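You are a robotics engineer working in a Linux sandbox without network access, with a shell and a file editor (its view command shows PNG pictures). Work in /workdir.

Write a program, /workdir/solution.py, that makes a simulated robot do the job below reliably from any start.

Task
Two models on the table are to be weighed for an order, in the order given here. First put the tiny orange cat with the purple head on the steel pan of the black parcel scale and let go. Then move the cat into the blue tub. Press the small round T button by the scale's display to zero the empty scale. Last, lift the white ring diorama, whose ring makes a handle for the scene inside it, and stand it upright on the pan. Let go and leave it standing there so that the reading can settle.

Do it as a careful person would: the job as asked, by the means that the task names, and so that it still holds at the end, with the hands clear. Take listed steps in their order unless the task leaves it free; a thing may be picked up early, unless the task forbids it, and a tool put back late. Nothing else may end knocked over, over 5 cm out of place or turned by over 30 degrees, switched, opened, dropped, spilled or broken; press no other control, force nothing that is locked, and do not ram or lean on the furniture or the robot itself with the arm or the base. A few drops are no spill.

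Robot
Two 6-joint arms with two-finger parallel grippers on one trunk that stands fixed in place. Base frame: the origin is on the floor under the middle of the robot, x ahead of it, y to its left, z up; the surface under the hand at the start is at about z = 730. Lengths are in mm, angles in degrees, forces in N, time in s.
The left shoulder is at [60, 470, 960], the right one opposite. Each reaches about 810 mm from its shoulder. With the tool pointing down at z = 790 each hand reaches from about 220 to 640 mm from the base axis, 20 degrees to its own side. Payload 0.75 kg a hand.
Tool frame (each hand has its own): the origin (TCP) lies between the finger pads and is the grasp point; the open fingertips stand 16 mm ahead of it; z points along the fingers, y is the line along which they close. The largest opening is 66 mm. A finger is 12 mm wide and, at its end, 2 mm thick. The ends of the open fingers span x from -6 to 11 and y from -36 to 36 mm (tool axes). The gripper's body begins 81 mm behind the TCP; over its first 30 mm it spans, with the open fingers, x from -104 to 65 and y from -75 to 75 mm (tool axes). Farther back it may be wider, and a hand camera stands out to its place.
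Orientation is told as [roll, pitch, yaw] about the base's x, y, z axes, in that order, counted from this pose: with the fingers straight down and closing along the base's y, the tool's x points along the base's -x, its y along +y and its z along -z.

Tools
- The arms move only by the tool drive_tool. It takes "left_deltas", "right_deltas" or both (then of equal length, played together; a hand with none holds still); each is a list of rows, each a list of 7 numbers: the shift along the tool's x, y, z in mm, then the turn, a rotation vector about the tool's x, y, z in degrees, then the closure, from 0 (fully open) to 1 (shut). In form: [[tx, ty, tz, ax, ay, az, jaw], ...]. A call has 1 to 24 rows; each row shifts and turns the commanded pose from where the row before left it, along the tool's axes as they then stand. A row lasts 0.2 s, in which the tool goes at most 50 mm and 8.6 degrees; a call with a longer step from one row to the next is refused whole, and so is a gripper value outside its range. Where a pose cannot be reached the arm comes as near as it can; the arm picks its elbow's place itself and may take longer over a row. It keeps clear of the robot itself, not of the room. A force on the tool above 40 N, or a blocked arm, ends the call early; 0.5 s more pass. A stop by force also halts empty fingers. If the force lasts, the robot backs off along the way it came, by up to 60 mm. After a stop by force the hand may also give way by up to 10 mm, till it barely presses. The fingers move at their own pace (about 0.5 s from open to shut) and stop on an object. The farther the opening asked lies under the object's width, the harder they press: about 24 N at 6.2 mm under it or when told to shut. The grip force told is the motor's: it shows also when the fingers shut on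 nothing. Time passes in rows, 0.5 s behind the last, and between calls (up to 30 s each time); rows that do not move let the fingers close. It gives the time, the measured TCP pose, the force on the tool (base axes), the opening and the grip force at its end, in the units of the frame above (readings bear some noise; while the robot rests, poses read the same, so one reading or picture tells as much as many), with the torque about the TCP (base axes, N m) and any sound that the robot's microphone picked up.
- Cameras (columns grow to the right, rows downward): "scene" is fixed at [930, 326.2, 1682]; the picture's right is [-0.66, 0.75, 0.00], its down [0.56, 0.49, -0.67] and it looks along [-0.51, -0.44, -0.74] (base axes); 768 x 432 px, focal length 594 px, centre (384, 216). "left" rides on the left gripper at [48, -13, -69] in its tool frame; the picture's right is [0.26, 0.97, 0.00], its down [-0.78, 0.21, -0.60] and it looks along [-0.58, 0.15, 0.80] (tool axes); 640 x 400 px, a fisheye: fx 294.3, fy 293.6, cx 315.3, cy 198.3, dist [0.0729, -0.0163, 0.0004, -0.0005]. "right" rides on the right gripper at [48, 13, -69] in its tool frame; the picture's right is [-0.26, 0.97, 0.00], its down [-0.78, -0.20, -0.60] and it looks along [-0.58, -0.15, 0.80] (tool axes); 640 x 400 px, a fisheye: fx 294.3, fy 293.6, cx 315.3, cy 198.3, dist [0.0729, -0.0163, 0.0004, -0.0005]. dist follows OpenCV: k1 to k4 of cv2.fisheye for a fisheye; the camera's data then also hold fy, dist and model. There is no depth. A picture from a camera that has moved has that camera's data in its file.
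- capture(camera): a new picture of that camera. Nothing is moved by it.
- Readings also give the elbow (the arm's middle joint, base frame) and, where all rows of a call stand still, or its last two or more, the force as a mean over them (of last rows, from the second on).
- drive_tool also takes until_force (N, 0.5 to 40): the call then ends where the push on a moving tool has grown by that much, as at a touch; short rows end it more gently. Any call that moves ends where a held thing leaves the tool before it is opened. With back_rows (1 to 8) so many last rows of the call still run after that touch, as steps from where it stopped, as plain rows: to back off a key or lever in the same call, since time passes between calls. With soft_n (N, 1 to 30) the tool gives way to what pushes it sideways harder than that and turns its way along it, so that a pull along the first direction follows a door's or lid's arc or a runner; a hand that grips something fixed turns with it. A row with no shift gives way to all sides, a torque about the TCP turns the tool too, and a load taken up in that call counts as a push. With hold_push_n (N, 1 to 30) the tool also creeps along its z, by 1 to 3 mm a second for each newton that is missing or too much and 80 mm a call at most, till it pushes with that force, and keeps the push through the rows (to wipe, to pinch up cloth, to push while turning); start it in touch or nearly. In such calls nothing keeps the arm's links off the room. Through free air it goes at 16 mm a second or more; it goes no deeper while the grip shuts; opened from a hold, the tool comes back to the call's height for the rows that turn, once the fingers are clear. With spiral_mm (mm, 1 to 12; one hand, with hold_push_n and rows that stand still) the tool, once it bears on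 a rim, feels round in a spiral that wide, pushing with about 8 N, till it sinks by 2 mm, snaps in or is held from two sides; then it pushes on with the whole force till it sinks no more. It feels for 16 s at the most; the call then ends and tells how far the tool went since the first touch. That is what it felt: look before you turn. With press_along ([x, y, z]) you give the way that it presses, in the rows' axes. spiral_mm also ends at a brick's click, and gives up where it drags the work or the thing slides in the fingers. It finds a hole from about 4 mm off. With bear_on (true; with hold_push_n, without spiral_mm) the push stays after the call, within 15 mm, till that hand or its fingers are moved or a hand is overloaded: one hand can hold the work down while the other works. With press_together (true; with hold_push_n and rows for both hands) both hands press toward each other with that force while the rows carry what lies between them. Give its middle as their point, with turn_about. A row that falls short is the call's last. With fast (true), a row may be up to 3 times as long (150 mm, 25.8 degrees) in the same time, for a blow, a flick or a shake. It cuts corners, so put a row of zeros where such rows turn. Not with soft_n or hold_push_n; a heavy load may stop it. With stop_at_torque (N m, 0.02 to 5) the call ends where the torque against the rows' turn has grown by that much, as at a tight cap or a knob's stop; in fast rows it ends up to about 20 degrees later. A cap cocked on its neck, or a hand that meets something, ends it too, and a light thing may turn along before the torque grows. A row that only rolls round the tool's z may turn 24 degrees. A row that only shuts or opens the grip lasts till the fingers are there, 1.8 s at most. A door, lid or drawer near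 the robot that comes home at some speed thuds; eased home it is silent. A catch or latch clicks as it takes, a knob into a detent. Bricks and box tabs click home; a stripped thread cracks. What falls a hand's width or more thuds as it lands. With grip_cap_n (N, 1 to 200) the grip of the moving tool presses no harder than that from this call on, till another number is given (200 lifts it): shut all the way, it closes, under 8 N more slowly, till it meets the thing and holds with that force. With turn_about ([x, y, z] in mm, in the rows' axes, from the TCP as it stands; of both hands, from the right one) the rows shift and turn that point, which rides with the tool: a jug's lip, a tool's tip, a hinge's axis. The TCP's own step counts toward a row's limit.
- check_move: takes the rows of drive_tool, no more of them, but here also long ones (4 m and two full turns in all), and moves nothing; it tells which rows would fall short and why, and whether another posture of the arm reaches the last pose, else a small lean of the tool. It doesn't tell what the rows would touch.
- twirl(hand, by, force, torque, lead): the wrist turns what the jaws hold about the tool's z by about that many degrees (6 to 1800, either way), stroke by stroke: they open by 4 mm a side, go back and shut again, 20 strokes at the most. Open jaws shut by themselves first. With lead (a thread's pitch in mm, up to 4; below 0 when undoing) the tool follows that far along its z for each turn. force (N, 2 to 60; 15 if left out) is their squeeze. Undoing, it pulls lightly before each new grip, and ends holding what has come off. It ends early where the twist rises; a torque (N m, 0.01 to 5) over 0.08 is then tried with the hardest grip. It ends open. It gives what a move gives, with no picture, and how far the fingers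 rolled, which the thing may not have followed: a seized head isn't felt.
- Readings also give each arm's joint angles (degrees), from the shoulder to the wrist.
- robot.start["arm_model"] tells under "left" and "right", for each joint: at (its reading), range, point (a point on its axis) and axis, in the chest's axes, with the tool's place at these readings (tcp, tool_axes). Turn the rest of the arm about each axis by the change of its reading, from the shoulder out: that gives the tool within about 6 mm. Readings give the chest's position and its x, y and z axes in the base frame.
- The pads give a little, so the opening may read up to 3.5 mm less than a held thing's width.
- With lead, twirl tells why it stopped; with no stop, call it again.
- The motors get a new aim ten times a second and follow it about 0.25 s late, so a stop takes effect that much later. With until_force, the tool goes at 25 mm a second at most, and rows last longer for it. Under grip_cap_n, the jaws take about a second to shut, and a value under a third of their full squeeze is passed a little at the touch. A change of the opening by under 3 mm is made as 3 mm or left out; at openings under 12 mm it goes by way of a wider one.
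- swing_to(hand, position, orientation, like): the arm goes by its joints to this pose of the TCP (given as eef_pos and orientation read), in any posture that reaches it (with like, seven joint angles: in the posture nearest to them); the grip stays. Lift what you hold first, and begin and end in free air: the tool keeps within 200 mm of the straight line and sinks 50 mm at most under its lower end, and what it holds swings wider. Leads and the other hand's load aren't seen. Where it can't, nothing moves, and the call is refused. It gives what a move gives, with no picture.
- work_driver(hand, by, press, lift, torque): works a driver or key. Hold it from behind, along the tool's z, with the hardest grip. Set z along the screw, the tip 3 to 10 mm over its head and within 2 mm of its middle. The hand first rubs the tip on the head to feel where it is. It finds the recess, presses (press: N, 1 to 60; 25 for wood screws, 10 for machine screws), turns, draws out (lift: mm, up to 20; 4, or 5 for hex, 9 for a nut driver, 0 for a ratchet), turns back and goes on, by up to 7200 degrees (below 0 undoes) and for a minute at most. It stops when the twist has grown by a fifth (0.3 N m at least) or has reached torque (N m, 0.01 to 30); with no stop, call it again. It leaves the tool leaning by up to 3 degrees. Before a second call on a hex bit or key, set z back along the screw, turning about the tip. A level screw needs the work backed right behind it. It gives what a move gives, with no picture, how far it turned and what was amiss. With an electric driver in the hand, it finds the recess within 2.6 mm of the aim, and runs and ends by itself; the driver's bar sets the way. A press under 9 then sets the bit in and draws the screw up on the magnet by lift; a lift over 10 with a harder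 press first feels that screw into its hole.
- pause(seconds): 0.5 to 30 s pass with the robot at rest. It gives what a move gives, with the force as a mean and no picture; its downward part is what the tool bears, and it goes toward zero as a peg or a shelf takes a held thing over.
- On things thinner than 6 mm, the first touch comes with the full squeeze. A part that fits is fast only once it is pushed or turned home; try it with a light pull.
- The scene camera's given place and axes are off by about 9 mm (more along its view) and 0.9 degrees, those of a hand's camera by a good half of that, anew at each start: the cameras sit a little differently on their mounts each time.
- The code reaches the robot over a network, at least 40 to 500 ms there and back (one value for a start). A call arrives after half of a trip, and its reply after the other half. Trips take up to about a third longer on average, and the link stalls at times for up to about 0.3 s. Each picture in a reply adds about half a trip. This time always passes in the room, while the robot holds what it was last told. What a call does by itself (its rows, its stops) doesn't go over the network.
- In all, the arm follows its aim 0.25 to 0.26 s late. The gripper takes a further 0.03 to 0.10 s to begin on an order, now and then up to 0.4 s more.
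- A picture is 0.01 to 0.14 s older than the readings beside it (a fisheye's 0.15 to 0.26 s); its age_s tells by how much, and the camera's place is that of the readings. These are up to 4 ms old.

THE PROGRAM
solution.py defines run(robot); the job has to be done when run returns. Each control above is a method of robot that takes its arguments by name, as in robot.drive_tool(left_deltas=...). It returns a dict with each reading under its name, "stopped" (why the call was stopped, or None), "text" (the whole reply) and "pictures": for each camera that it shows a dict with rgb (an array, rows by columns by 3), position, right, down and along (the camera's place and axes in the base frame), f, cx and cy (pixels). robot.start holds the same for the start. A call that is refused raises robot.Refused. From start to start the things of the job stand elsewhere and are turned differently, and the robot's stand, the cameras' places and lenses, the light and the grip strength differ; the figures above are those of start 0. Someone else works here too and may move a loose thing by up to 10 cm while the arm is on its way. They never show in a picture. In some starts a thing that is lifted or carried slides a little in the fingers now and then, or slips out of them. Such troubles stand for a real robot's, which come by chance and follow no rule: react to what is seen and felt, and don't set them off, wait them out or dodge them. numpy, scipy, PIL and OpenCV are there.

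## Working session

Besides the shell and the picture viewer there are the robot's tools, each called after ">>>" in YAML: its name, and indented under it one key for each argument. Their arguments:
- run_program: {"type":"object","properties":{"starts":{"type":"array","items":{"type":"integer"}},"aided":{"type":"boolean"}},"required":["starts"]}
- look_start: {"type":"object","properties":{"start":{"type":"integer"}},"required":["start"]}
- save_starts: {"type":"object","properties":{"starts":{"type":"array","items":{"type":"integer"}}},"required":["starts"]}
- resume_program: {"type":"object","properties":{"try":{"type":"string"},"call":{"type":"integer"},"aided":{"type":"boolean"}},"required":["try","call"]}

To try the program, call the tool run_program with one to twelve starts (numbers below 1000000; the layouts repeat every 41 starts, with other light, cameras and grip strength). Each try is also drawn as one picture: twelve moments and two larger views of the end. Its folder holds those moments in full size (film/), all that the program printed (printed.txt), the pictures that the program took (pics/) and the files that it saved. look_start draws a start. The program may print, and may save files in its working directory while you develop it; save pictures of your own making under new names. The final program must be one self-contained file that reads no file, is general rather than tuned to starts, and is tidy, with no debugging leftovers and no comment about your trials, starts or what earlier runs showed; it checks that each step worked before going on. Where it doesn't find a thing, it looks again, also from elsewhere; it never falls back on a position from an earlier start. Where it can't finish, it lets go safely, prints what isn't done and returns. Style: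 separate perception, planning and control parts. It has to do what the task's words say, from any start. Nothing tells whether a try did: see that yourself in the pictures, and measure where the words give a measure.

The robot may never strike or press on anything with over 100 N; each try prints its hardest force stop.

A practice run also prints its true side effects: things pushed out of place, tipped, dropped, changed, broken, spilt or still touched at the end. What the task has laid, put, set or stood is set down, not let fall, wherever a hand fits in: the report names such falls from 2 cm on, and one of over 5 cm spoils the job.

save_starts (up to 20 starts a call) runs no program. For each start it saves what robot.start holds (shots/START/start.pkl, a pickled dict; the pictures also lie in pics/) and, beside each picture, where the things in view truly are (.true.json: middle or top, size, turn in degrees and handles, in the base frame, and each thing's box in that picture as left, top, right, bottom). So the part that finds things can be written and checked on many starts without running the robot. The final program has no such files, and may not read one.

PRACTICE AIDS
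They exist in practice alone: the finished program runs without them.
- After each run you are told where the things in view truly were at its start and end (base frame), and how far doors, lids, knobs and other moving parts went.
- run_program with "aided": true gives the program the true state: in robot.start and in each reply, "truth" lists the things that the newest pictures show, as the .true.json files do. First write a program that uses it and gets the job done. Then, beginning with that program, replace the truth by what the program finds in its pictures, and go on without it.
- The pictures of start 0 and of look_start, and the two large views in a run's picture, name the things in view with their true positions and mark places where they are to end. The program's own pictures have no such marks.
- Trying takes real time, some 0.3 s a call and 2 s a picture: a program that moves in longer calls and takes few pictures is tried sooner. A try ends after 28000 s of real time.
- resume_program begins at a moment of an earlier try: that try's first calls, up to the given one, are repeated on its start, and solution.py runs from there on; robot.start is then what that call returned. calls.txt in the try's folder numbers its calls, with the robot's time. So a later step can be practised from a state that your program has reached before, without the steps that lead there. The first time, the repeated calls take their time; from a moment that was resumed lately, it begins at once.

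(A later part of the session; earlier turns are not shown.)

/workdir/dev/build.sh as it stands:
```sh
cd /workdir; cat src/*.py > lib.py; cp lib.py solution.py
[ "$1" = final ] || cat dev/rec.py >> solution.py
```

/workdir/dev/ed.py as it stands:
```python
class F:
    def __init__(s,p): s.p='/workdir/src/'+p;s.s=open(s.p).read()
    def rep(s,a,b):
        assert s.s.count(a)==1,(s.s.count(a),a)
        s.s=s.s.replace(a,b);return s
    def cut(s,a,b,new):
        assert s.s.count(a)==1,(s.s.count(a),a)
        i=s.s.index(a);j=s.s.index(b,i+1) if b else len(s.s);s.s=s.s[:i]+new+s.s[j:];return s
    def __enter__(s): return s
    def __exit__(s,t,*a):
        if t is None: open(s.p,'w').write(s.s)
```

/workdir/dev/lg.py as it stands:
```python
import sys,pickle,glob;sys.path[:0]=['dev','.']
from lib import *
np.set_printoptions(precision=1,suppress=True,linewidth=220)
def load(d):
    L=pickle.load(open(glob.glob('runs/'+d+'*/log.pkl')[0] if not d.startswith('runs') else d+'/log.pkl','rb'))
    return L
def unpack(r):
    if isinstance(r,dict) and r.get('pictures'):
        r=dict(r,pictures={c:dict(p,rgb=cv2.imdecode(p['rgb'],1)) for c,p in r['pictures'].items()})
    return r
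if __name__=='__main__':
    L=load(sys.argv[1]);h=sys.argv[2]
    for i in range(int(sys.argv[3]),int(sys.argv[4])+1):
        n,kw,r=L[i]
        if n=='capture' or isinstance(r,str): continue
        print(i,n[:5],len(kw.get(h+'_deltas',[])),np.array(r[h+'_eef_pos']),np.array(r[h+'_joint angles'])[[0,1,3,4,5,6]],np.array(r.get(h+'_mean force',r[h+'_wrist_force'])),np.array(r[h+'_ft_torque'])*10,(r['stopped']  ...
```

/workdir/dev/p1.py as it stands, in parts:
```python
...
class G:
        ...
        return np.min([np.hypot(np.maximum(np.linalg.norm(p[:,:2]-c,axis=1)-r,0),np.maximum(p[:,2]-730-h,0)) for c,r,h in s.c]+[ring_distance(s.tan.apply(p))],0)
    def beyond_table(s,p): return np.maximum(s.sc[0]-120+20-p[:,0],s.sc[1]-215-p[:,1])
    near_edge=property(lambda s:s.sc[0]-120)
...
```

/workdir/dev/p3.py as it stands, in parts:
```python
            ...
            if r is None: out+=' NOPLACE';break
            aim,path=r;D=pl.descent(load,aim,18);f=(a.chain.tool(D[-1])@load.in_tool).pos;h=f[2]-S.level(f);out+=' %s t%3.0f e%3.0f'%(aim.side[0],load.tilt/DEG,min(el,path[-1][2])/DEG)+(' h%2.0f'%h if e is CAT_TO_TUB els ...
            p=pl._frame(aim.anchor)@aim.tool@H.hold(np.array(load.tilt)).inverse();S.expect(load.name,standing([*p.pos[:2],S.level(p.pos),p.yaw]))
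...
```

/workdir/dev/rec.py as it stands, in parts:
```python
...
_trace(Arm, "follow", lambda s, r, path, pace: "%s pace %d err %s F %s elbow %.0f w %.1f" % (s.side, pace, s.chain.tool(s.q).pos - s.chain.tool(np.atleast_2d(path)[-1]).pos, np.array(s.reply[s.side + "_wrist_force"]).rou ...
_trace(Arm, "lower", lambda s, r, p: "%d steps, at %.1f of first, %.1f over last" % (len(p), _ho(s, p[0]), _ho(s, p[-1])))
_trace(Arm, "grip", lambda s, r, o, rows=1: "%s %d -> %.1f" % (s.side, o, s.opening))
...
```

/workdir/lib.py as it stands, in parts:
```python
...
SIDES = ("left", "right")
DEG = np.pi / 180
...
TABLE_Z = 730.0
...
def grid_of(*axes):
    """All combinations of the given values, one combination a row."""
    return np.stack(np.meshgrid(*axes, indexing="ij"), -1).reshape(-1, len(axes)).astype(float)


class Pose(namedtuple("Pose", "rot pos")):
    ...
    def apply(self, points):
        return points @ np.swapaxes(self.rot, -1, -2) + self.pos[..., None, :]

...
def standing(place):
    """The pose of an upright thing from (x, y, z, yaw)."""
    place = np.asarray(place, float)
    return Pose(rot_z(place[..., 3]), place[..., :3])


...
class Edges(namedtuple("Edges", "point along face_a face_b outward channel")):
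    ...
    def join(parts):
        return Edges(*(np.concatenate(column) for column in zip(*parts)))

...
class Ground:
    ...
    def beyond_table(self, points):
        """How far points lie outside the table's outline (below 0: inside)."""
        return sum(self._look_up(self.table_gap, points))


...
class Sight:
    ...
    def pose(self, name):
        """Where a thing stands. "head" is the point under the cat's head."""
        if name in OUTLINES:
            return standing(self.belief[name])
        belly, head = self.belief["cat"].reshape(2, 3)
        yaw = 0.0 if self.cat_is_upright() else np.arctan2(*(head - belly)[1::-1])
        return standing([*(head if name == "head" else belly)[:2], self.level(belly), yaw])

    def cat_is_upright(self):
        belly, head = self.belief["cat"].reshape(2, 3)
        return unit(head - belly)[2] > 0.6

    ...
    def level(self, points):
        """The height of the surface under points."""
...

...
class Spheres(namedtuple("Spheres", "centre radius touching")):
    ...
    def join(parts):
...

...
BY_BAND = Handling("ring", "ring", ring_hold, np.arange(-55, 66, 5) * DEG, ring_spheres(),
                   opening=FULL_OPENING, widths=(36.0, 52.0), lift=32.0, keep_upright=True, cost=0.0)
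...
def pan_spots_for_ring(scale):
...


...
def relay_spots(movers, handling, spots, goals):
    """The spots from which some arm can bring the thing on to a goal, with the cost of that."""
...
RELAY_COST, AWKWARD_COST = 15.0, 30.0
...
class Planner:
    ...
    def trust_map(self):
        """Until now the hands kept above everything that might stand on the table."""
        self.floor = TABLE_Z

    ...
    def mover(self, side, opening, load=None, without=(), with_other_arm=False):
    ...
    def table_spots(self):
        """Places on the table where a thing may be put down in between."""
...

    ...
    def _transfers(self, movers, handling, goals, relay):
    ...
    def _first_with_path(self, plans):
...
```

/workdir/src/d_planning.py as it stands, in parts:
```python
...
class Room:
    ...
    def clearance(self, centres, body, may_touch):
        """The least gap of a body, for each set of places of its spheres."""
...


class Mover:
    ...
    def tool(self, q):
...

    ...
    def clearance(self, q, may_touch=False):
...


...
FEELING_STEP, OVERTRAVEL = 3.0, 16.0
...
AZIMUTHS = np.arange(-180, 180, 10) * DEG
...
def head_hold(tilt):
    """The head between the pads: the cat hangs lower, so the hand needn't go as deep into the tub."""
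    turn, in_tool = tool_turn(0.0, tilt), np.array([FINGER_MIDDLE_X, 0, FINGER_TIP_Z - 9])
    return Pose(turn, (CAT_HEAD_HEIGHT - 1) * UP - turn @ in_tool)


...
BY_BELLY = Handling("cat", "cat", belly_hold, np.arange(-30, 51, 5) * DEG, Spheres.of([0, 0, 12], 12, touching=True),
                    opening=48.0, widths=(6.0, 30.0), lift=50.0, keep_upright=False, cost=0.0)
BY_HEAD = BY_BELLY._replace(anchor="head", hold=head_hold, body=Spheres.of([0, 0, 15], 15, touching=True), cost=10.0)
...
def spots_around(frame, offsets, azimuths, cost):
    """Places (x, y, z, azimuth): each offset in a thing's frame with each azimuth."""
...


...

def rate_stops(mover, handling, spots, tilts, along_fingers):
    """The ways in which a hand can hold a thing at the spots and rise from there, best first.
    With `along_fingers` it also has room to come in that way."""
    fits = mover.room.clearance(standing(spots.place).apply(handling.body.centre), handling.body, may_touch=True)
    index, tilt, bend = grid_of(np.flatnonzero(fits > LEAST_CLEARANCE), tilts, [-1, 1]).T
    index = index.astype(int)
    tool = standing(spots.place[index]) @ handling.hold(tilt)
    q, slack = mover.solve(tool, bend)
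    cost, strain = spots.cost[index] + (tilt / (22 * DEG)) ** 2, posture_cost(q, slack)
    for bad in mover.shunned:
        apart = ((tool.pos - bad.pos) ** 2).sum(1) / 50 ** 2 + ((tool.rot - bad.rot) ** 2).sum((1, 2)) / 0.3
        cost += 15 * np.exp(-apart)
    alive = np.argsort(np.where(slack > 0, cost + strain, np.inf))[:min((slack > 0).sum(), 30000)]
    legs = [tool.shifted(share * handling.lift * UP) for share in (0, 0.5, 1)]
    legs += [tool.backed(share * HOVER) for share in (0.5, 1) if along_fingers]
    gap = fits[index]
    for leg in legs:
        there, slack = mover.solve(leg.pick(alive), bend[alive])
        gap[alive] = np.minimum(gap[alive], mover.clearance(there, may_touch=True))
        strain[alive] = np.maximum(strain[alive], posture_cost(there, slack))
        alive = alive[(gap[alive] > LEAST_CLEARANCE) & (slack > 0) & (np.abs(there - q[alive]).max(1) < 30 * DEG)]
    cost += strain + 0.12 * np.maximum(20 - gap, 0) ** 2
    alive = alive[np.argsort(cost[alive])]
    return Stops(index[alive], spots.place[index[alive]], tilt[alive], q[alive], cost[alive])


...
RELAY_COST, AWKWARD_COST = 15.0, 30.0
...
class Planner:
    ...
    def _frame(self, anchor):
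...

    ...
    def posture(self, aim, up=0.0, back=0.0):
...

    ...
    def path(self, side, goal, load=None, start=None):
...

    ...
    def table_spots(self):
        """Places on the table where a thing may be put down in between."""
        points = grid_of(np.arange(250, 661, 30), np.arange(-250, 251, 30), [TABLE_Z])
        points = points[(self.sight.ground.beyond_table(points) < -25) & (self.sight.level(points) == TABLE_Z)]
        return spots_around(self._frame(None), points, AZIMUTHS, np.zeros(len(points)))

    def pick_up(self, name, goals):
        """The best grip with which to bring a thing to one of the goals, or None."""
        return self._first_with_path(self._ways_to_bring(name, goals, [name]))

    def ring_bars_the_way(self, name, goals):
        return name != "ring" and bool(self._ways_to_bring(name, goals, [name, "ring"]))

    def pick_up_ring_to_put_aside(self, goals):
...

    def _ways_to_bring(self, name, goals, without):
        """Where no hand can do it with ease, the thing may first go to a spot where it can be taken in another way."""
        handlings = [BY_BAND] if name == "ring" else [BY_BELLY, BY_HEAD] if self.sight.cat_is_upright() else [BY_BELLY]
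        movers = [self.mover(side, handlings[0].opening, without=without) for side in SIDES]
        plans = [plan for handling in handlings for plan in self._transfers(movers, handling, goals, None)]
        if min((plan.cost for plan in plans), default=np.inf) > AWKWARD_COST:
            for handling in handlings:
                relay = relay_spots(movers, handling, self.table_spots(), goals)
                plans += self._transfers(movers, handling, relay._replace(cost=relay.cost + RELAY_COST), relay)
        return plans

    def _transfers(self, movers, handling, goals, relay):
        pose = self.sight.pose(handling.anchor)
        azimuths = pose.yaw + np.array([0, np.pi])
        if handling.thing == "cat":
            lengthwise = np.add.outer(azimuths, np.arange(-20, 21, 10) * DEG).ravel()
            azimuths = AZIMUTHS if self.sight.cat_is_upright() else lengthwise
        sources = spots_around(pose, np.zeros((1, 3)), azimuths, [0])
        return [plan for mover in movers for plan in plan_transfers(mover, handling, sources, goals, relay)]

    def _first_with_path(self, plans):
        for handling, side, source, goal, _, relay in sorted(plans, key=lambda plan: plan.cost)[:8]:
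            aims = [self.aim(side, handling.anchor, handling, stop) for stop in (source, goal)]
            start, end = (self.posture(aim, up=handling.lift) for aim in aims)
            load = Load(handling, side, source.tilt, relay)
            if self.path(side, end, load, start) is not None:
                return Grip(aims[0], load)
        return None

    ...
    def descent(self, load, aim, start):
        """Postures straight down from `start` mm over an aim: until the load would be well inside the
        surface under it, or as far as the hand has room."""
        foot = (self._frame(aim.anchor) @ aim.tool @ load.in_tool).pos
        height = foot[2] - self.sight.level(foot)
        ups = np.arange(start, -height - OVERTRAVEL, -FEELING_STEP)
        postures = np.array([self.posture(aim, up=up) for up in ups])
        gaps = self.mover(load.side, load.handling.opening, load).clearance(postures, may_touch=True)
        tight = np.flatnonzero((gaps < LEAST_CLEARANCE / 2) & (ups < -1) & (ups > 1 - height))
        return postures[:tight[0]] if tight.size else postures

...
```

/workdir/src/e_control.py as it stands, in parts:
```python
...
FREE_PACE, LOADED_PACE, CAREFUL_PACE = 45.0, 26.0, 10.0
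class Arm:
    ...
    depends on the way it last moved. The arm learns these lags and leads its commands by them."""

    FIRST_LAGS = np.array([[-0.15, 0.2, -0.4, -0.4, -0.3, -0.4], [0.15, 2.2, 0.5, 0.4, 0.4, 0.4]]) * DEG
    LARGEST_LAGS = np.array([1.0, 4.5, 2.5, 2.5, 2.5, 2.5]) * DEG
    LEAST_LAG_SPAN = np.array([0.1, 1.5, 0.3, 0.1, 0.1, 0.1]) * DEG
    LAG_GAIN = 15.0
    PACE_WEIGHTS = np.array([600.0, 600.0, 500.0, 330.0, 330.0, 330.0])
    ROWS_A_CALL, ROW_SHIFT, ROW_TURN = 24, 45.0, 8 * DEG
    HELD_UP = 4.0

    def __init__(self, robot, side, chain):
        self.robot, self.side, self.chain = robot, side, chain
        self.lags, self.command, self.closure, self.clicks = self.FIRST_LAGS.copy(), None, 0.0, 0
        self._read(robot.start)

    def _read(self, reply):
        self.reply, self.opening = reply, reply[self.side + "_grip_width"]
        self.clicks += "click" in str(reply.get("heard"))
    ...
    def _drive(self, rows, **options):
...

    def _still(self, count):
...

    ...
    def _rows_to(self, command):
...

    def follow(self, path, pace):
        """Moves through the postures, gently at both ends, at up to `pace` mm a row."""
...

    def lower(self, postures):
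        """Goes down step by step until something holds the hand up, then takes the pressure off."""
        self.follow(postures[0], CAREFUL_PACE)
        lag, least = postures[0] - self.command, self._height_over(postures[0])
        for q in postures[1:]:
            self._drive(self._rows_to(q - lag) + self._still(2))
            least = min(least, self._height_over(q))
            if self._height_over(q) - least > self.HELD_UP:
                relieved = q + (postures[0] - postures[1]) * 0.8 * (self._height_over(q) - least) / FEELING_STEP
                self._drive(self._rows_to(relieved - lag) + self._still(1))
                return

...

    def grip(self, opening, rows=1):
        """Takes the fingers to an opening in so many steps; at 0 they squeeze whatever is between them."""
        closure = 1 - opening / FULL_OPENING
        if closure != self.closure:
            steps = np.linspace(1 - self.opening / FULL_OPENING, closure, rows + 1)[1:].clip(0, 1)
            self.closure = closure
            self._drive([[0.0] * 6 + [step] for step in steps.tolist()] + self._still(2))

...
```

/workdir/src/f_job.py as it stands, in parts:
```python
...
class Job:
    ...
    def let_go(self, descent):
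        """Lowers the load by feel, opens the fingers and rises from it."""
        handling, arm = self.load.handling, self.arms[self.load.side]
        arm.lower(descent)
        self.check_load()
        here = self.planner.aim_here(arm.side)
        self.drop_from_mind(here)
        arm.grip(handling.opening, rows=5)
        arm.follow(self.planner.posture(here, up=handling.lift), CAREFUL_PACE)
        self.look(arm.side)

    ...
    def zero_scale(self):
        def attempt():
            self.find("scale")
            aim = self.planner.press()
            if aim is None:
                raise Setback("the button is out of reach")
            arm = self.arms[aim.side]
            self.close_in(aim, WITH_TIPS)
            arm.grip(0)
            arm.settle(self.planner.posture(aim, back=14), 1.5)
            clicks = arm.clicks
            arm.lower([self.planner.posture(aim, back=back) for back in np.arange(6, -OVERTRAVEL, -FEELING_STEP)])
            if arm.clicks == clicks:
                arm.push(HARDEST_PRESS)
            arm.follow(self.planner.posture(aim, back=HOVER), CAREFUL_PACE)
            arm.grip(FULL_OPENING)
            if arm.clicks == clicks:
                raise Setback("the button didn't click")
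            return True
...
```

```bash
cd /workdir && cat runs/014_start128/printed.txt | head -30; cat dev/rp2.py; cat dev/k17.py; head -c 1500 runs/014_start128/calls.txt; wc runs/014_start128/calls.txt
```

```text
Trying again: no grip on the ring was found
Trying again: no grip on the ring was found
Trying again: no grip on the ring was found
Trying again: no grip on the ring was found
Trying again: no grip on the ring was found
Trying again: no grip on the ring was found
Trying again: no grip on the ring was found
Trying again: no grip on the ring was found
Trying again: no grip on the ring was found
Trying again: no grip on the ring was found
Trying again: no grip on the ring was found
Trying again: no grip on the ring was found
Trying again: no grip on the ring was found
Trying again: no grip on the ring was found
Not done (no grip on the ring was found): stand the ring on the pan.
# perception replay from a run's saved pictures (no log)
import sys,json,os;sys.path[:0]=['dev','.']
from lg import *
from p3 import A
def replay(d,like,openings,held=(),upto=999):
    st=unpack(load(like)[0][2]);ch={h:Chain(st['arm_model'][h],np.array(st['chest position'])) for h in SIDES}
    mounts={h:tool_reading(st,h).inverse()@Picture(h,st['pictures'][h]).read_pose for h in SIDES}
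    S=Sight(ch,mounts);arms={h:A(h) for h in SIDES}
    for h in SIDES: arms[h].chain=ch[h]
    pl=Planner(S,arms);pl.trust_map()
    fs=sorted(glob.glob(d+'/pics/*.png'),key=lambda f:(os.path.basename(f)[:3],'scene' not in f))
    for f in fs:
        n=int(os.path.basename(f)[:3]);c=f[:-4].split('_')[-1]
        if n>upto: break
        if n in held: continue
        data=json.load(open(f[:-3]+'json'));data['rgb']=cv2.imread(f)[...,::-1].copy();p=Picture(c,data)
        if c in SIDES:
            t=p.read_pose@mounts[c].inverse();qs=[ch[c].solve(t,b) for b in(1,-1)]
            p.q=qs[0] if ch[c].slack(qs[0])>-9*DEG else qs[1];p.opening=openings(n)
        print(n,c[0],''.join(x[0] for x in S.digest(p)),end='; ',flush=True)
    for h in SIDES: arms[h].q=pl.rest_posture(h)
    return S,pl,arms
from rp2 import *
S,arms=pickle.load(open('dev/S128.pkl','rb'));pl=Planner(S,arms);pl.trust_map()
base=S.belief.mean.copy();i=S.belief.block['ring']
for d in ([0,0],[1.5,0],[2.8,0],[-2.8,0],[2,2],[2,-2]):
    S.belief.mean[:]=base;S.belief.mean[i[:2]]+=d
    m=pl.mover('left',66,without=['ring']);p=S.pose('ring')
    f=m.room.clearance(p.apply(BY_BAND.body.centre)[None],BY_BAND.body,True)
    print(d,f,pl.pick_up('ring',pan_spots_for_ring(S.pose('scale'))) is not None)
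1 3.7 s swing_to
2 9.5 s drive_tool
3 12.8 s drive_tool
4 14.3 s swing_to
5 20.1 s drive_tool
6 21.3 s drive_tool
7 21.7 s capture
8 28.0 s drive_tool
9 33.2 s drive_tool
10 33.7 s capture
11 39.0 s drive_tool
12 39.4 s capture
13 45.7 s drive_tool
14 50.9 s drive_tool
15 51.3 s capture
16 57.6 s drive_tool
17 61.9 s drive_tool
18 67.3 s drive_tool
19 67.8 s capture
20 73.8 s drive_tool
21 74.2 s capture
22 80.9 s drive_tool
23 86.7 s drive_tool
24 88.0 s drive_tool
25 88.4 s capture
26 93.0 s drive_tool
27 93.4 s capture
28 100.3 s drive_tool
29 103.0 s drive_tool
30 103.5 s capture
31 113.0 s drive_tool
32 118.5 s drive_tool
33 120.3 s drive_tool
34 123.7 s drive_tool
35 124.1 s capture
36 125.0 s capture
37 128.4 s drive_tool
38 128.9 s capture
39 129.9 s capture
40 133.3 s drive_tool
41 133.8 s capture
42 134.6 s capture
43 138.0 s drive_tool
44 138.4 s capture
45 139.2 s capture
46 142.9 s drive_tool
47 143.3 s capture
48 144.5 s capture
49 148.1 s drive_tool
50 148.6 s capture
51 149.5 s capture
52 152.3 s drive_tool
53 156.4 s drive_tool
54 156.9 s capture
55 157.8 s capture
56 161.4 s drive_tool
57 163.7 s drive_tool
58 167.0 s drive_tool
59 171.4 s drive_tool
60 177.1 s drive_tool
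61 177.5 s capture
62 183.1 s drive_tool
63 183.5 s capture
64 184.5 s capture
65 188.0 s drive_tool
66 189.5 s drive_tool
67 191.2 s drive_tool
68 192.7 s drive_tool
69 194.3 s drive_tool
70 195.9 s drive_tool
71 197.4 s drive_tool
72 199.0 s drive_tool
73 200.6 s drive_tool
74 201.9 s dri 178  712 3775 runs/014_start128/calls.txt
```

```bash
cd /workdir && sed -n 118,178p runs/014_start128/calls.txt | tr '\n' ';'; echo; grep -E "pick_up|path" runs/023_start128/notes.txt | tail -8; python3 - <<'E'
import re
L=[l.split() for l in open('/workdir/runs/023_start128/calls.txt')]
print(' ; '.join(' '.join(l) for l in L[112:140]))
E
```

```text
118 311.1 s drive_tool;119 311.6 s capture;120 314.9 s pause;121 316.6 s drive_tool;122 319.8 s drive_tool;123 320.2 s capture;124 321.2 s capture;125 324.8 s drive_tool;126 325.2 s capture;127 328.8 s drive_tool;128 329.2 s capture;129 331.7 s drive_tool;130 335.1 s drive_tool;131 336.8 s drive_tool;132 337.2 s capture;133 339.6 s drive_tool;134 341.7 s drive_tool;135 343.8 s drive_tool;136 345.4 s drive_tool;137 346.9 s drive_tool;138 348.4 s drive_tool;139 349.9 s drive_tool;140 351.2 s drive_tool;141 355.8 s drive_tool;142 357.7 s drive_tool;143 367.0 s drive_tool;144 368.1 s drive_tool;145 374.1 s drive_tool;146 378.6 s drive_tool;147 379.0 s capture;148 389.2 s drive_tool;149 390.5 s drive_tool;150 390.9 s capture;151 400.8 s drive_tool;152 402.8 s drive_tool;153 403.2 s capture;154 411.6 s drive_tool;155 412.0 s capture;156 422.2 s drive_tool;157 425.0 s drive_tool;158 425.4 s capture;159 432.4 s drive_tool;160 432.8 s capture;161 443.1 s drive_tool;162 447.8 s drive_tool;163 448.3 s capture;164 454.5 s drive_tool;165 455.1 s capture;166 461.6 s drive_tool;167 462.1 s capture;168 468.7 s drive_tool;169 469.1 s capture;170 478.2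 s drive_tool;171 478.7 s capture;172 488.8 s drive_tool;173 490.5 s drive_tool;174 491.0 s capture;175 501.1 s drive_tool;176 504.7 s drive_tool;177 505.1 s capture;178 514.6 s drive_tool;
[100 t286] path right 3 (0.1s)
[123 t334] path right 3 (0.2s)
[143 t374] path left 3 (0.1s)
[143 t374] pick_up ring left pos [510.8  75.5 927.5] az/tilt [11.9 65. ] q [ -57.5   53.3   63.1   73.2   60.2 -106.6] (0.3s)
[143 t374] path right 2 (0.1s)
[145 t381] path left 3 (0.1s)
[166 t420] path left 3 (0.2s)
[182 t458] path left 2 (0.1s)
113 315.1 s drive_tool ; 114 316.6 s drive_tool ; 115 318.1 s drive_tool ; 116 319.7 s drive_tool ; 117 321.2 s drive_tool ; 118 322.8 s drive_tool ; 119 325.3 s drive_tool ; 120 329.0 s drive_tool ; 121 329.4 s capture ; 122 332.7 s pause ; 123 334.4 s drive_tool ; 124 337.8 s drive_tool ; 125 338.2 s capture ; 126 339.1 s capture ; 127 342.9 s drive_tool ; 128 343.3 s capture ; 129 344.4 s capture ; 130 348.0 s drive_tool ; 131 348.4 s capture ; 132 352.3 s drive_tool ; 133 352.8 s capture ; 134 355.2 s drive_tool ; 135 357.4 s drive_tool ; 136 359.6 s drive_tool ; 137 361.1 s drive_tool ; 138 362.7 s drive_tool ; 139 364.2 s drive_tool ; 140 365.7 s drive_tool
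```

```bash
cd /workdir && cat > dev/k18.py <<'E'
from rp2 import *
import time
S,arms=pickle.load(open('dev/S128.pkl','rb'));pl=Planner(S,arms);pl.trust_map()
goals=pan_spots_for_ring(S.pose('scale'))
movers=[pl.mover(s,66,without=['ring']) for s in SIDES]
print(S.belief['left'][:6]/DEG,S.belief['left'][6:9],S.belief['ring'],S.belief['scale'],S.belief['cat'])
def show(plans):
    for p in sorted(plans,key=lambda p:p.cost)[:12]:
        t=time.time();ok=[pl._first_with_path([p]) is not None for _ in range(3)]
        print(p.side,'tilt %.0f'%(p.source.tilt/DEG),'cost %.1f = %.1f + %.1f'%(p.cost,p.source.cost,p.goal.cost),p.source.q/DEG,p.goal.q/DEG,p.goal.place[:2],ok,'%.1fs'%((time.time()-t)/3))
t=time.time();plans=pl._transfers(movers,BY_BAND,goals,None);print('direct',time.time()-t);show(plans)
t=time.time();relay=relay_spots(movers,BY_BAND,pl.table_spots(),goals);plans=pl._transfers(movers,BY_BAND,relay._replace(cost=relay.cost+RELAY_COST),relay);print('relay',time.time()-t,len(relay.cost));show(plans)
E
OMP_NUM_THREADS=1 python3 dev/k18.py
```

```text
[ 0.  0. -0.  1.  2. -1.] [-0. -1.  1.] [511.  76. 731.   0.] [ 419. -168.  729.    0.] [ 648. -209.  744.  646. -215.  762.]
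direct 0.1544806957244873
left tilt 60 cost 23.3 = 9.0 + 12.4 [ -57.   52.   62.   67.   59. -102.] [-62.  62.  39.  28.  20. -32.] [ 437. -161.] [True, True, True] 0.1s
left tilt 65 cost 23.7 = 10.5 + 11.4 [ -57.   53.   64.   74.   60. -107.] [-62.  61.  44.  47.  13. -51.] [ 437. -161.] [True, True, True] 0.1s
left tilt -55 cost 29.9 = 7.4 + 19.0 [-56.  51.  61.  61.  58.  83.] [ -57.   63.   36.  -24.   27. -150.] [ 429. -161.] [False, False, False] 2.8s
left tilt 55 cost 40.5 = 7.5 + 30.4 [-56.  51.  60.  60.  58. -96.] [-57.  64.  34. -23.  28.  28.] [ 429. -161.] [True, True, True] 0.1s
right tilt 65 cost 50.0 = 37.5 + 10.3 [ 60.  69.  32. -65.  50.  88.] [ 58.  52.  62. -58.  97. 126.] [ 437. -168.] [True, True, True] 0.1s
left tilt -50 cost 111.8 = 6.2 + 102.0 [-55.  51.  59.  54.  58.  89.] [ -57.   66.   28.  -17.   36. -157.] [ 429. -161.] [False, False, False] 2.9s
right tilt 60 cost 112.7 = 101.3 + 8.9 [ 60.  70.  26. -55.  53.  79.] [ 57.  50.  63. -54.  95. 124.] [ 437. -168.] [True, True, True] 0.1s
left tilt 50 cost 187.1 = 6.2 + 178.2 [-55.  51.  58.  53.  58. -90.] [-57.  67.  25. -17.  38.  21.] [ 429. -161.] [True, True, True] 0.1s
right tilt -55 cost 230.5 = 221.0 + 7.2 [  59.   72.   21.  -47.   56. -108.] [ 55.  54.  52. -47. 102. -55.] [ 437. -168.] [True, True, True] 0.0s
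relay 5.734157562255859 1334
left tilt -30 cost 23.4 = 3.9 + 17.8 [-50.  54.  45.  27.  67. 112.] [-73.  52.  48.  29.  81.  83.] [310. -10.] [True, True, True] 0.0s
left tilt 35 cost 23.4 = 3.2 + 18.6 [-51.  53.  48.  33.  64. -72.] [-74.  52.  49.  34.  82. -99.] [310. -10.] [True, True, True] 0.0s
left tilt -35 cost 23.5 = 3.5 + 18.5 [-51.  52.  49.  33.  63. 107.] [-75.  53.  49.  34.  82.  80.] [310. -10.] [True, True, True] 0.0s
left tilt 30 cost 23.8 = 4.3 + 17.8 [-49.  54.  44.  27.  67. -67.] [-73.  48.  55.  30.  73. -89.] [310. -10.] [True, True, True] 0.0s
left tilt 40 cost 25.1 = 4.0 + 19.5 [-52.  52.  52.  40.  61. -78.] [ -76.   53.   49.   39.   82. -102.] [310. -10.] [True, True, True] 0.0s
left tilt -40 cost 25.2 = 4.3 + 19.2 [-52.  52.  53.  40.  61. 101.] [-76.  54.  49.  39.  82.  78.] [310. -10.] [True, True, True] 0.0s
left tilt -25 cost 26.0 = 7.0 + 17.3 [-48.  55.  40.  22.  71. 116.] [-72.  48.  54.  25.  74.  93.] [310. -10.] [True, True, True] 0.0s
left tilt -45 cost 27.1 = 5.2 + 20.2 [-54.  51.  56.  47.  59.  95.] [-78.  55.  50.  44.  83.  75.] [310. -10.] [True, True, True] 0.0s
left tilt 45 cost 27.2 = 5.0 + 20.5 [-53.  51.  55.  46.  59. -84.] [ -77.   49.   59.   46.   73. -101.] [310. -10.] [True, True, True] 0.0s
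left tilt 25 cost 29.1 = 10.2 + 17.2 [-48.  56.  39.  22.  72. -63.] [-71.  48.  54.  25.  74. -86.] [310. -10.] [True, True, True] 0.0s
left tilt -50 cost 29.2 = 6.2 + 21.4 [-55.  51.  59.  54.  58.  89.] [-79.  50.  61.  51.  74.  75.] [310. -10.] [True, True, True] 0.0s
left tilt 50 cost 29.5 = 6.2 + 21.7 [-55.  51.  58.  53.  58. -90.] [ -79.   50.   61.   51.   74. -104.] [310. -10.] [True, True, True] 0.0s
```

```bash
cd /workdir && cat > /tmp/e1.py <<'E'
import sys;sys.path.insert(0,'/workdir/dev')
from ed import F
with F('d_planning.py') as f:
    f.rep('''        points = grid_of(np.arange(250, 661, 30), np.arange(-250, 251, 30), [TABLE_Z])
        points = points[(self.sight.ground.beyond_table(points) < -25) & (self.sight.level(points) == TABLE_Z)]
        return spots_around(self._frame(None), points, AZIMUTHS, np.zeros(len(points)))
''','''        points = grid_of(np.arange(250, 661, 30), np.arange(-250, 251, 30), [TABLE_Z])
        inset = -self.sight.ground.beyond_table(points)
        usable = (inset > 45) & (self.sight.level(points) == TABLE_Z)
        return spots_around(self._frame(None), points[usable], AZIMUTHS, (np.maximum(85 - inset[usable], 0) / 15) ** 2)
''')
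    f.rep('"""Places on the table where a thing may be put down in between."""','"""Places on the table where a thing may be put down in between, the farther from its edge the better."""')
    f.rep('''        """The best grip with which to bring a thing to one of the goals, or None."""
        return self._first_with_path(self._ways_to_bring(name, goals, [name]))

    def ring_bars_the_way(self, name, goals):
        return name != "ring" and bool(self._ways_to_bring(name, goals, [name, "ring"]))
''','''        """The best grip with which to bring a thing to one of the goals, or None."""
        return next(filter(None, map(self._first_with_path, self._ways_to_bring(name, goals, [name]))), None)

    def ring_bars_the_way(self, name, goals):
        return name != "ring" and any(self._ways_to_bring(name, goals, [name, "ring"]))
''')
    f.cut('''    def _ways_to_bring(self''','''    def _transfers(''','''    def _ways_to_bring(self, name, goals, without):
        """Yields the easy plans, then the others. In some of those the thing first goes to a spot
        where it can be taken in another way."""
        handlings = [BY_BAND] if name == "ring" else [BY_BELLY, BY_HEAD] if self.sight.cat_is_upright() else [BY_BELLY]
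        movers = [self.mover(side, handlings[0].opening, without=without) for side in SIDES]
        plans = [plan for handling in handlings for plan in self._transfers(movers, handling, goals, None)]
        yield [plan for plan in plans if plan.cost <= AWKWARD_COST]
        plans = [plan for plan in plans if plan.cost > AWKWARD_COST]
        for handling in handlings:
            relay = relay_spots(movers, handling, self.table_spots(), goals)
            plans += self._transfers(movers, handling, relay._replace(cost=relay.cost + RELAY_COST), relay)
        yield plans

''')
    f.rep('key=lambda plan: plan.cost)[:8]:','key=lambda plan: plan.cost)[:12]:')
    f.rep('''        """Postures straight down from `start` mm over an aim: until the load would be well inside the
        surface under it, or as far as the hand has room."""''','''        """Postures straight down from `start` mm over an aim: until the load would be well inside the
        surface under it, or as far as the hand has room. Also tells how high the load is at first."""''')
    f.rep("return postures[:tight[0]] if tight.size else postures","return postures[:tight[0]] if tight.size else postures, start + height")
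with F('e_control.py') as f:
    f.cut('''    def lower(self''','''    def grip(''','''    def lower(self, postures, room):
        """Goes down step by step until something holds the hand up, as is expected after `room` mm, then
        takes the pressure off. Joints may stick for a step or two, so an early stall has to last longer."""
        self.follow(postures[0], CAREFUL_PACE)
        lag, heights = postures[0] - self.command, [room + self._height_over(postures[0])]
        for q in postures[1:]:
            self._drive(self._rows_to(q - lag) + self._still(2))
            heights.append(room + self._height_over(postures[0]))
            steps = 2 if heights[-1] < self.SURFACE_DOUBT else 4
            if len(heights) > steps and heights[-1 - steps] - heights[-1] < self.STALL:
                relieved = q + (postures[0] - postures[1]) * 0.8 * (steps - 0.3)
                self._drive(self._rows_to(relieved - lag) + self._still(1))
                return

    def _height_over(self, q):
        return self.chain.tool(self.q).pos[2] - self.chain.tool(q).pos[2]

''')
    f.rep("    HELD_UP = 4.0\n","    STALL, SURFACE_DOUBT = 2.0, 9.0\n")
with F('f_job.py') as f:
    f.rep("        arm.lower(descent)\n","        arm.lower(*descent)\n")
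    f.rep("""            arm.lower([self.planner.posture(aim, back=back) for back in np.arange(6, -OVERTRAVEL, -FEELING_STEP)])
""","""            backs = np.arange(6, -OVERTRAVEL, -FEELING_STEP)
            arm.lower([self.planner.posture(aim, back=back) for back in backs], backs[0])
""")
E
python3 /tmp/e1.py && sed -i 's/_trace(Arm, "lower", lambda s, r, p: "%d steps, at %.1f of first, %.1f over last" % (len(p), /_trace(Arm, "lower", lambda s, r, p, room: "%d steps, room %.1f, at %.1f of first, %.1f over last" % (len(p), room, /' dev/rec.py && sed -i 's/D=pl.descent(load,aim,18);/D=pl.descent(load,aim,18)[0];/' dev/p3.py && sed -n 305,312p src/d_planning.py
```

```text
def tub_spots(tub):
    """On the tub's floor or, where the hand doesn't fit that deep, as little above it as can be."""
    offsets = grid_of(np.arange(-54, 55, 18), np.arange(-88, 89, 22), [0, 7, 13, 19, 26, 33])
    cost = 0.9 * offsets[:, 2] + 3 * np.maximum(offsets[:, 2] - 19, 0) + (offsets[:, :2] ** 2).sum(1) / 60 ** 2
    return spots_around(tub, offsets + TUB_FLOOR * UP, AZIMUTHS, cost)


def posture_cost(q, slack):
```

```bash
cd /workdir && python3 - <<'E'
import sys;sys.path.insert(0,'/workdir/dev')
from ed import F
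with F('e_control.py') as f:
    f.rep("SURFACE_DOUBT else 4","SURFACE_DOUBT else 3")
    f.rep("""                relieved = q + (postures[0] - postures[1]) * 0.8 * (steps - 0.3)
""","""                relieved = q + 0.7 * steps * (postures[0] - postures[1])
""")
with F('d_planning.py') as f:
    f.rep('''def rate_stops(mover, handling, spots, tilts, along_fingers):
    """The ways in which a hand can hold a thing at the spots and rise from there, best first.
    With `along_fingers` it also has room to come in that way."""
    fits = mover.room.clearance(standing(spots.place).apply(handling.body.centre), handling.body, may_touch=True)
''','''def rate_stops(mover, handling, spots, tilts, along_fingers):
    """The ways in which a hand can hold a thing at the spots and rise from there, best first.
    With `along_fingers` it also has room to come in that way."""
    fits = mover.room.clearance(standing(spots.place).apply(handling.body.centre), handling.body, may_touch=True)
''')
E
grep -n "rate_stops(" src/d_planning.py
```

```text
321:def rate_stops(mover, handling, spots, tilts, along_fingers):
349:    taken = rate_stops(mover, handling, sources, handling.tilts, along_fingers=True)
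350:    set_down = rate_stops(mover, handling, goals, np.unique(taken.tilt), along_fingers=False)
365:        set_down = rate_stops(mover, handling, goals, handling.tilts, along_fingers=False)
367:        taken = rate_stops(mover, handling, spots, tilts, along_fingers=True)
541:        stops = rate_stops(mover, handling, spots, [load.tilt], along_fingers=False)
564:        options = [(side, rate_stops(self.mover(side, FULL_OPENING), WITH_TIPS, spots, WITH_TIPS.tilts, True))
```

```bash
cd /workdir && python3 - <<'E'
import sys;sys.path.insert(0,'/workdir/dev')
from ed import F
with F('d_planning.py') as f:
    f.rep('''    With `along_fingers` it also has room to come in that way."""
    fits = mover.room.clearance(standing(spots.place).apply(handling.body.centre), handling.body, may_touch=True)
''','''    For `taking`, the hand needs room to come in along its fingers; otherwise the thing needs room to stand."""
    fits = np.full(len(spots.cost), np.inf)
    if not taking:
        fits = mover.room.clearance(standing(spots.place).apply(handling.body.centre), handling.body, may_touch=True)
''')
    f.s=f.s.replace('along_fingers','taking')
    f.rep("WITH_TIPS.tilts, True))","WITH_TIPS.tilts, taking=True))")
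E
sh dev/build.sh; awk 'length>120{print FILENAME": "FNR": "length}' lib.py; export OMP_NUM_THREADS=1; (timeout 570 python3 dev/p3.py $(seq 0 2 40) > /tmp/new_a.txt &  timeout 570 python3 dev/p3.py $(seq 1 2 40) > /tmp/new_b.txt; wait); sort -n /tmp/base_a.txt /tmp/base_b.txt | sed 's/ [0-9]*s$//' > /tmp/b.txt; sort -n /tmp/new_a.txt /tmp/new_b.txt | sed 's/ [0-9]*s$//' > /tmp/n.txt; wc -l /tmp/n.txt; diff /tmp/b.txt /tmp/n.txt
```

```text
41 /tmp/n.txt
14,15c14,15
< 13 | C r t  0 e 49 | H r t 25 e 34 h-14 | R l t 25 e 41 > [370. -10.] R r t 10 e 43
< 14 | C l t  0 e 60 > [310. 110.] C r t 15 e 32 | C r t  0 e 47 h-15 | R r t-15 e 48
---
> 13 | C r t  0 e 49 | H r t 25 e 34 h-14 | R l t 25 e 41 > [400. -10.] R r t 20 e 48
> 14 | C l t  0 e 60 > [340. 110.] C NOPLACE | C r t 20 e 36 h-15 | R r t-15 e 48
18c18
< 17 | H r t 35 e 34 | H r t 30 e 37 h16 | R l t 25 e 46 > [370. -40.] R r t  5 e 47
---
> 17 | H r t 35 e 34 | H r t 30 e 37 h16 | R l t 25 e 44 > [400. -40.] R r t-15 e 47
22,23c22,23
< 21 | C r t 15 e 44 | C r t 15 e 48 h-15 | R l t 35 e 43 > [340. -40.] R r t  0 e 49
< 22 | C r t 30 e 46 | H r t 25 e 37 h 7 | R l t 40 e 45 > [370. -40.] R r t  5 e 47
---
> 21 | C r t 15 e 44 | C r t 15 e 48 h-15 | R l t 35 e 43 > [370. -40.] R r t  5 e 47
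> 22 | C r t 30 e 46 | H r t 25 e 37 h 7 | R l t 40 e 45 > [400. -40.] R r t 10 e 46
29c29
< 28 | C r t 40 e 51 | C r t 40 e 42 h-15 | R l t 40 e 41 > [370. -10.] R r t 15 e 47
---
> 28 | C r t 40 e 51 | C r t 40 e 42 h-15 | R l t 40 e 41 > [400.  20.] R r t 20 e 44
36c36
< 35 | C l t  0 e 93 > [310. 140.] C r t 25 e 37 | C r t 40 e 42 h-15 | R r t-15 e 43
---
> 35 | H l t 40 e 35 | C r t 40 e 42 h-15 | R r t-15 e 43
41c41
< 40 | C l t  5 e 83 > [310.  80.] C r t 15 e 45 | C r t 40 e 42 h-15 | R r t-50 e 38
---
> 40 | C l t 25 e 44 > [340. -70.] C r t-10 e 81 | C r t 40 e 42 h-15 | R r t-50 e 38
```

```bash
cd /workdir && sed -i 's/s.sc\[0\]-120+20-p\[:,0\]/s.sc[0]-120-12-p[:,0]/' dev/p1.py && export OMP_NUM_THREADS=1; (timeout 570 python3 dev/p3.py 0 14 17 21 33 9 > /tmp/new_a.txt &  timeout 570 python3 dev/p3.py 13 35 40 22 28 > /tmp/new_b.txt; wait); sort -n /tmp/new_a.txt /tmp/new_b.txt; python3 - <<'E'
import pickle,numpy as np
L=pickle.load(open('/workdir/dev/L.pkl','rb'))
for s in (0,9,14,17,33,35,40):
    print(s,{n:(np.round(L[s][n]['centre'][:2]).tolist(),round(L[s][n]['yaw'])) for n in('parcel scale','ring diorama','sorting tub','model cat')})
E
```

```text
 0 | C l t 25 e 45 > [370. -70.] C r t  0 e 65 | H r t-30 e 38 h-14 | R r t-55 e 37 46s
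 9 | H l t 35 e 45 | C r t 40 e 47 h-15 | R r t-45 e 40 7s
13 | C r t  0 e 49 | H r t 25 e 34 h-14 | R l t 25 e 41 > [370. -10.] R r t 10 e 43 35s
14 | C l t  0 e 60 > [310. 110.] C r t 15 e 32 | C r t  0 e 47 h-15 | R r t-15 e 48 47s
17 | H r t 35 e 34 | H r t 30 e 37 h16 | R l t 25 e 46 > [370. -40.] R r t  5 e 47 42s
21 | C r t 15 e 44 | C r t 15 e 48 h-15 | R l t 35 e 43 > [340. -40.] R r t  0 e 49 26s
22 | C r t 30 e 46 | H r t 25 e 37 h 7 | R l t 40 e 45 > [370. -40.] R r t  5 e 47 29s
28 | C r t 40 e 51 | C r t 40 e 42 h-15 | R l t 40 e 41 > [370. -10.] R r t 10 e 43 21s
33 | C l t  5 e 80 > [370. 110.] C r t 35 e 49 | H r t 30 e 36 h16 | R r t 35 e 45 34s
35 | C l t  0 e 93 > [310. 140.] C r t 25 e 37 | C r t 40 e 42 h-15 | R r t-15 e 43 46s
40 | C l t  5 e 83 > [310.  80.] C r t 15 e 45 | C r t 40 e 42 h-15 | R r t-50 e 38 36s
0 {'parcel scale': ([420.0, -220.0], -90), 'ring diorama': ([504.0, 32.0], 4), 'sorting tub': ([748.0, -259.0], -85), 'model cat': ([329.0, 164.0], 49)}
9 {'parcel scale': ([370.0, -170.0], -90), 'ring diorama': ([435.0, 54.0], -171), 'sorting tub': ([675.0, -238.0], -20), 'model cat': ([277.0, 216.0], -157)}
14 {'parcel scale': ([370.0, -170.0], -90), 'ring diorama': ([395.0, -32.0], 179), 'sorting tub': ([588.0, -261.0], -2), 'model cat': ([426.0, 91.0], -75)}
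17 {'parcel scale': ([420.0, -220.0], -90), 'ring diorama': ([395.0, -32.0], -36), 'sorting tub': ([769.0, -293.0], 159), 'model cat': ([324.0, 109.0], -8)}
33 {'parcel scale': ([420.0, -170.0], -90), 'ring diorama': ([480.0, 16.0], 32), 'sorting tub': ([771.0, -283.0], 154), 'model cat': ([332.0, 221.0], 4)}
35 {'parcel scale': ([370.0, -170.0], -90), 'ring diorama': ([396.0, -21.0], -1), 'sorting tub': ([676.0, -229.0], 1), 'model cat': ([279.0, 262.0], -14)}
40 {'parcel scale': ([370.0, -220.0], -90), 'ring diorama': ([465.0, -19.0], 163), 'sorting tub': ([716.0, -324.0], 145), 'model cat': ([279.0, 151.0], -80)}
```

```bash
cd /workdir && sed -n 86,122p runs/023_start140/notes.txt | cut -c1-170
```

```text
[61 t163] digest left ff3 cat*[313. 169.] 
[61 t163] path right 4 (1.0s)
[61 t163] pick_up head right pos [307.5 168.1 768.9] az/tilt [80. 35.] q [ 66.5  74.2  37.5  14.7  32.8 -25. ] (2.2s)
[61 t163] path left 2 (0.1s)
[63 t173] follow left pace 45 err [ 0.4 -0.2  0.1] F [13. -3.  2.] elbow 110 w 48.3 
[64 t174] grip right 48 -> 47.9 
[64 t174] path right 3 (0.6s)
[65 t178] follow right pace 45 err [1.1 0.3 5.6] F [-10.  -5.  -4.] elbow 96 w 47.9 
[66 t178] digest right ff2 ring[392. -34.] tub[ 766. -299.] 
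[67 t178] digest scene ff0 scale[ 416. -222.] ring[391. -34.] tub[ 765. -298.] cat[314. 168.] 
[68 t181] follow right pace 45 err [ 0.5  0.9 -2.2] F [-10.  -7.  -4.] elbow 84 w 47.9 
[69 t181] digest right ff2 ring[391. -34.] tub[ 765. -298.] 
[70 t181] digest scene ff0 scale[ 415. -222.] ring[391. -34.] tub[ 765. -298.] cat[314. 168.] 
[71 t184] follow right pace 45 err [ 0.2 -0.7 -0.5] F [-10. -11.  -3.] elbow 72 w 47.9 
[72 t184] digest right ff3 tub[ 765. -298.] 
[73 t184] digest scene ff0 scale[ 415. -222.] ring[391. -34.] tub[ 765. -298.] cat[314. 168.] 
[74 t188] follow right pace 45 err [-1.3  0.5 -0. ] F [-10. -15.  -5.] elbow 60 w 47.9 
[75 t188] digest right ff3 
[76 t188] digest scene ff0 scale[ 415. -222.] ring[391. -34.] tub[ 765. -298.] cat[314. 168.] 
[77 t191] follow right pace 45 err [-0.3  0.4 -2.1] F [ -8. -18.  -2.] elbow 52 w 47.9 
[78 t191] digest right ff3 
[79 t191] digest scene ff0 scale[ 415. -222.] ring[391. -34.] tub[ 765. -298.] cat[314. 168.] 
[80 t194] follow right pace 45 err [-0.1 -0.4  0.3] F [ -7. -18.   5.] elbow 52 w 47.9 
[81 t194] digest right ff3 cat[313. 168.] 
[82 t199] follow right pace 10 err [-0.4 -0.9 -1.2] F [ -9. -22.   5.] elbow 45 w 47.9 
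[83 t199] digest right ff3 cat[313. 168.] 
[84 t202] follow right pace 10 err [-1.3 -0.7 -0.5] F [ -9. -22.   6.] elbow 40 w 47.9 
[85 t205] follow right pace 10 err [0.3 1.1 1.2] F [-10. -26.   5.] elbow 37 w 47.9 
[86 t206] follow right pace 10 err [-1.  -2.4 -3.6] F [ 9. 18. -7.] elbow 38 w 47.9 
[87 t207] follow right pace 10 err [0.8 3.3 7.9] F [ 6. 12. -8.] elbow 37 w 47.9 
[88 t209] follow right pace 10 err [-0.7 -0.8 -3.2] F [-0. -3.  4.] elbow 38 w 47.9 
[89 t210] follow right pace 10 err [-0.9 -1.8 -4. ] F [ 6. 12. -9.] elbow 38 w 47.9 
[90 t212] follow right pace 10 err [0.1 1.1 2.2] F [-1.  1. -9.] elbow 38 w 47.9 
[91 t215] SOUND heard: thud, thud, thud, thud
[91 t215] grip right 0 -> 0.0 
[92 t216] grip right 48 -> 47.8 
[92 t216] path right 3 (0.6s)
```

```bash
cd /workdir && python3 - <<'E'
import sys;sys.path.insert(0,'/workdir/dev')
from ed import F
with F('d_planning.py') as f:
    f.rep("FINGER_TIP_Z - 9])","FINGER_TIP_Z - 10.5])")
E
sh dev/build.sh && python3 -c "import solution" && OMP_NUM_THREADS=1 python3 dev/p3.py 10 11 30 17
```

```text
10 | C r t 20 e 44 | H r t 30 e 41 h13 | R r t-25 e 45 19s
11 | C l t 45 e 46 | H r t 30 e 37 h19 | R r t-45 e 38 15s
30 | C r t 20 e 37 | H r t 30 e 34 h16 | R r t 15 e 46 11s
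17 | H r t 35 e 34 | H r t 30 e 37 h16 | R l t 25 e 46 > [370. -40.] R r t  5 e 47 37s
```

```bash
cd /workdir && sed -i 's/FINGER_TIP_Z - 10.5\])/FINGER_TIP_Z - 10])/' src/d_planning.py && sh dev/build.sh && python3 -c "import solution" && OMP_NUM_THREADS=1 python3 dev/p3.py 11 30 24 31
```

```text
11 | C l t 45 e 46 | H r t 30 e 37 h16 | R r t-45 e 38 16s
30 | C r t 20 e 37 | H r t 30 e 34 h16 | R r t 15 e 46 11s
24 | C l t 45 e 49 | H r t 40 e 40 h-14 | R l t 65 e 40 25s
31 | C l t 40 e 47 | H r t 30 e 36 h16 | R l t 65 e 42 11s
```

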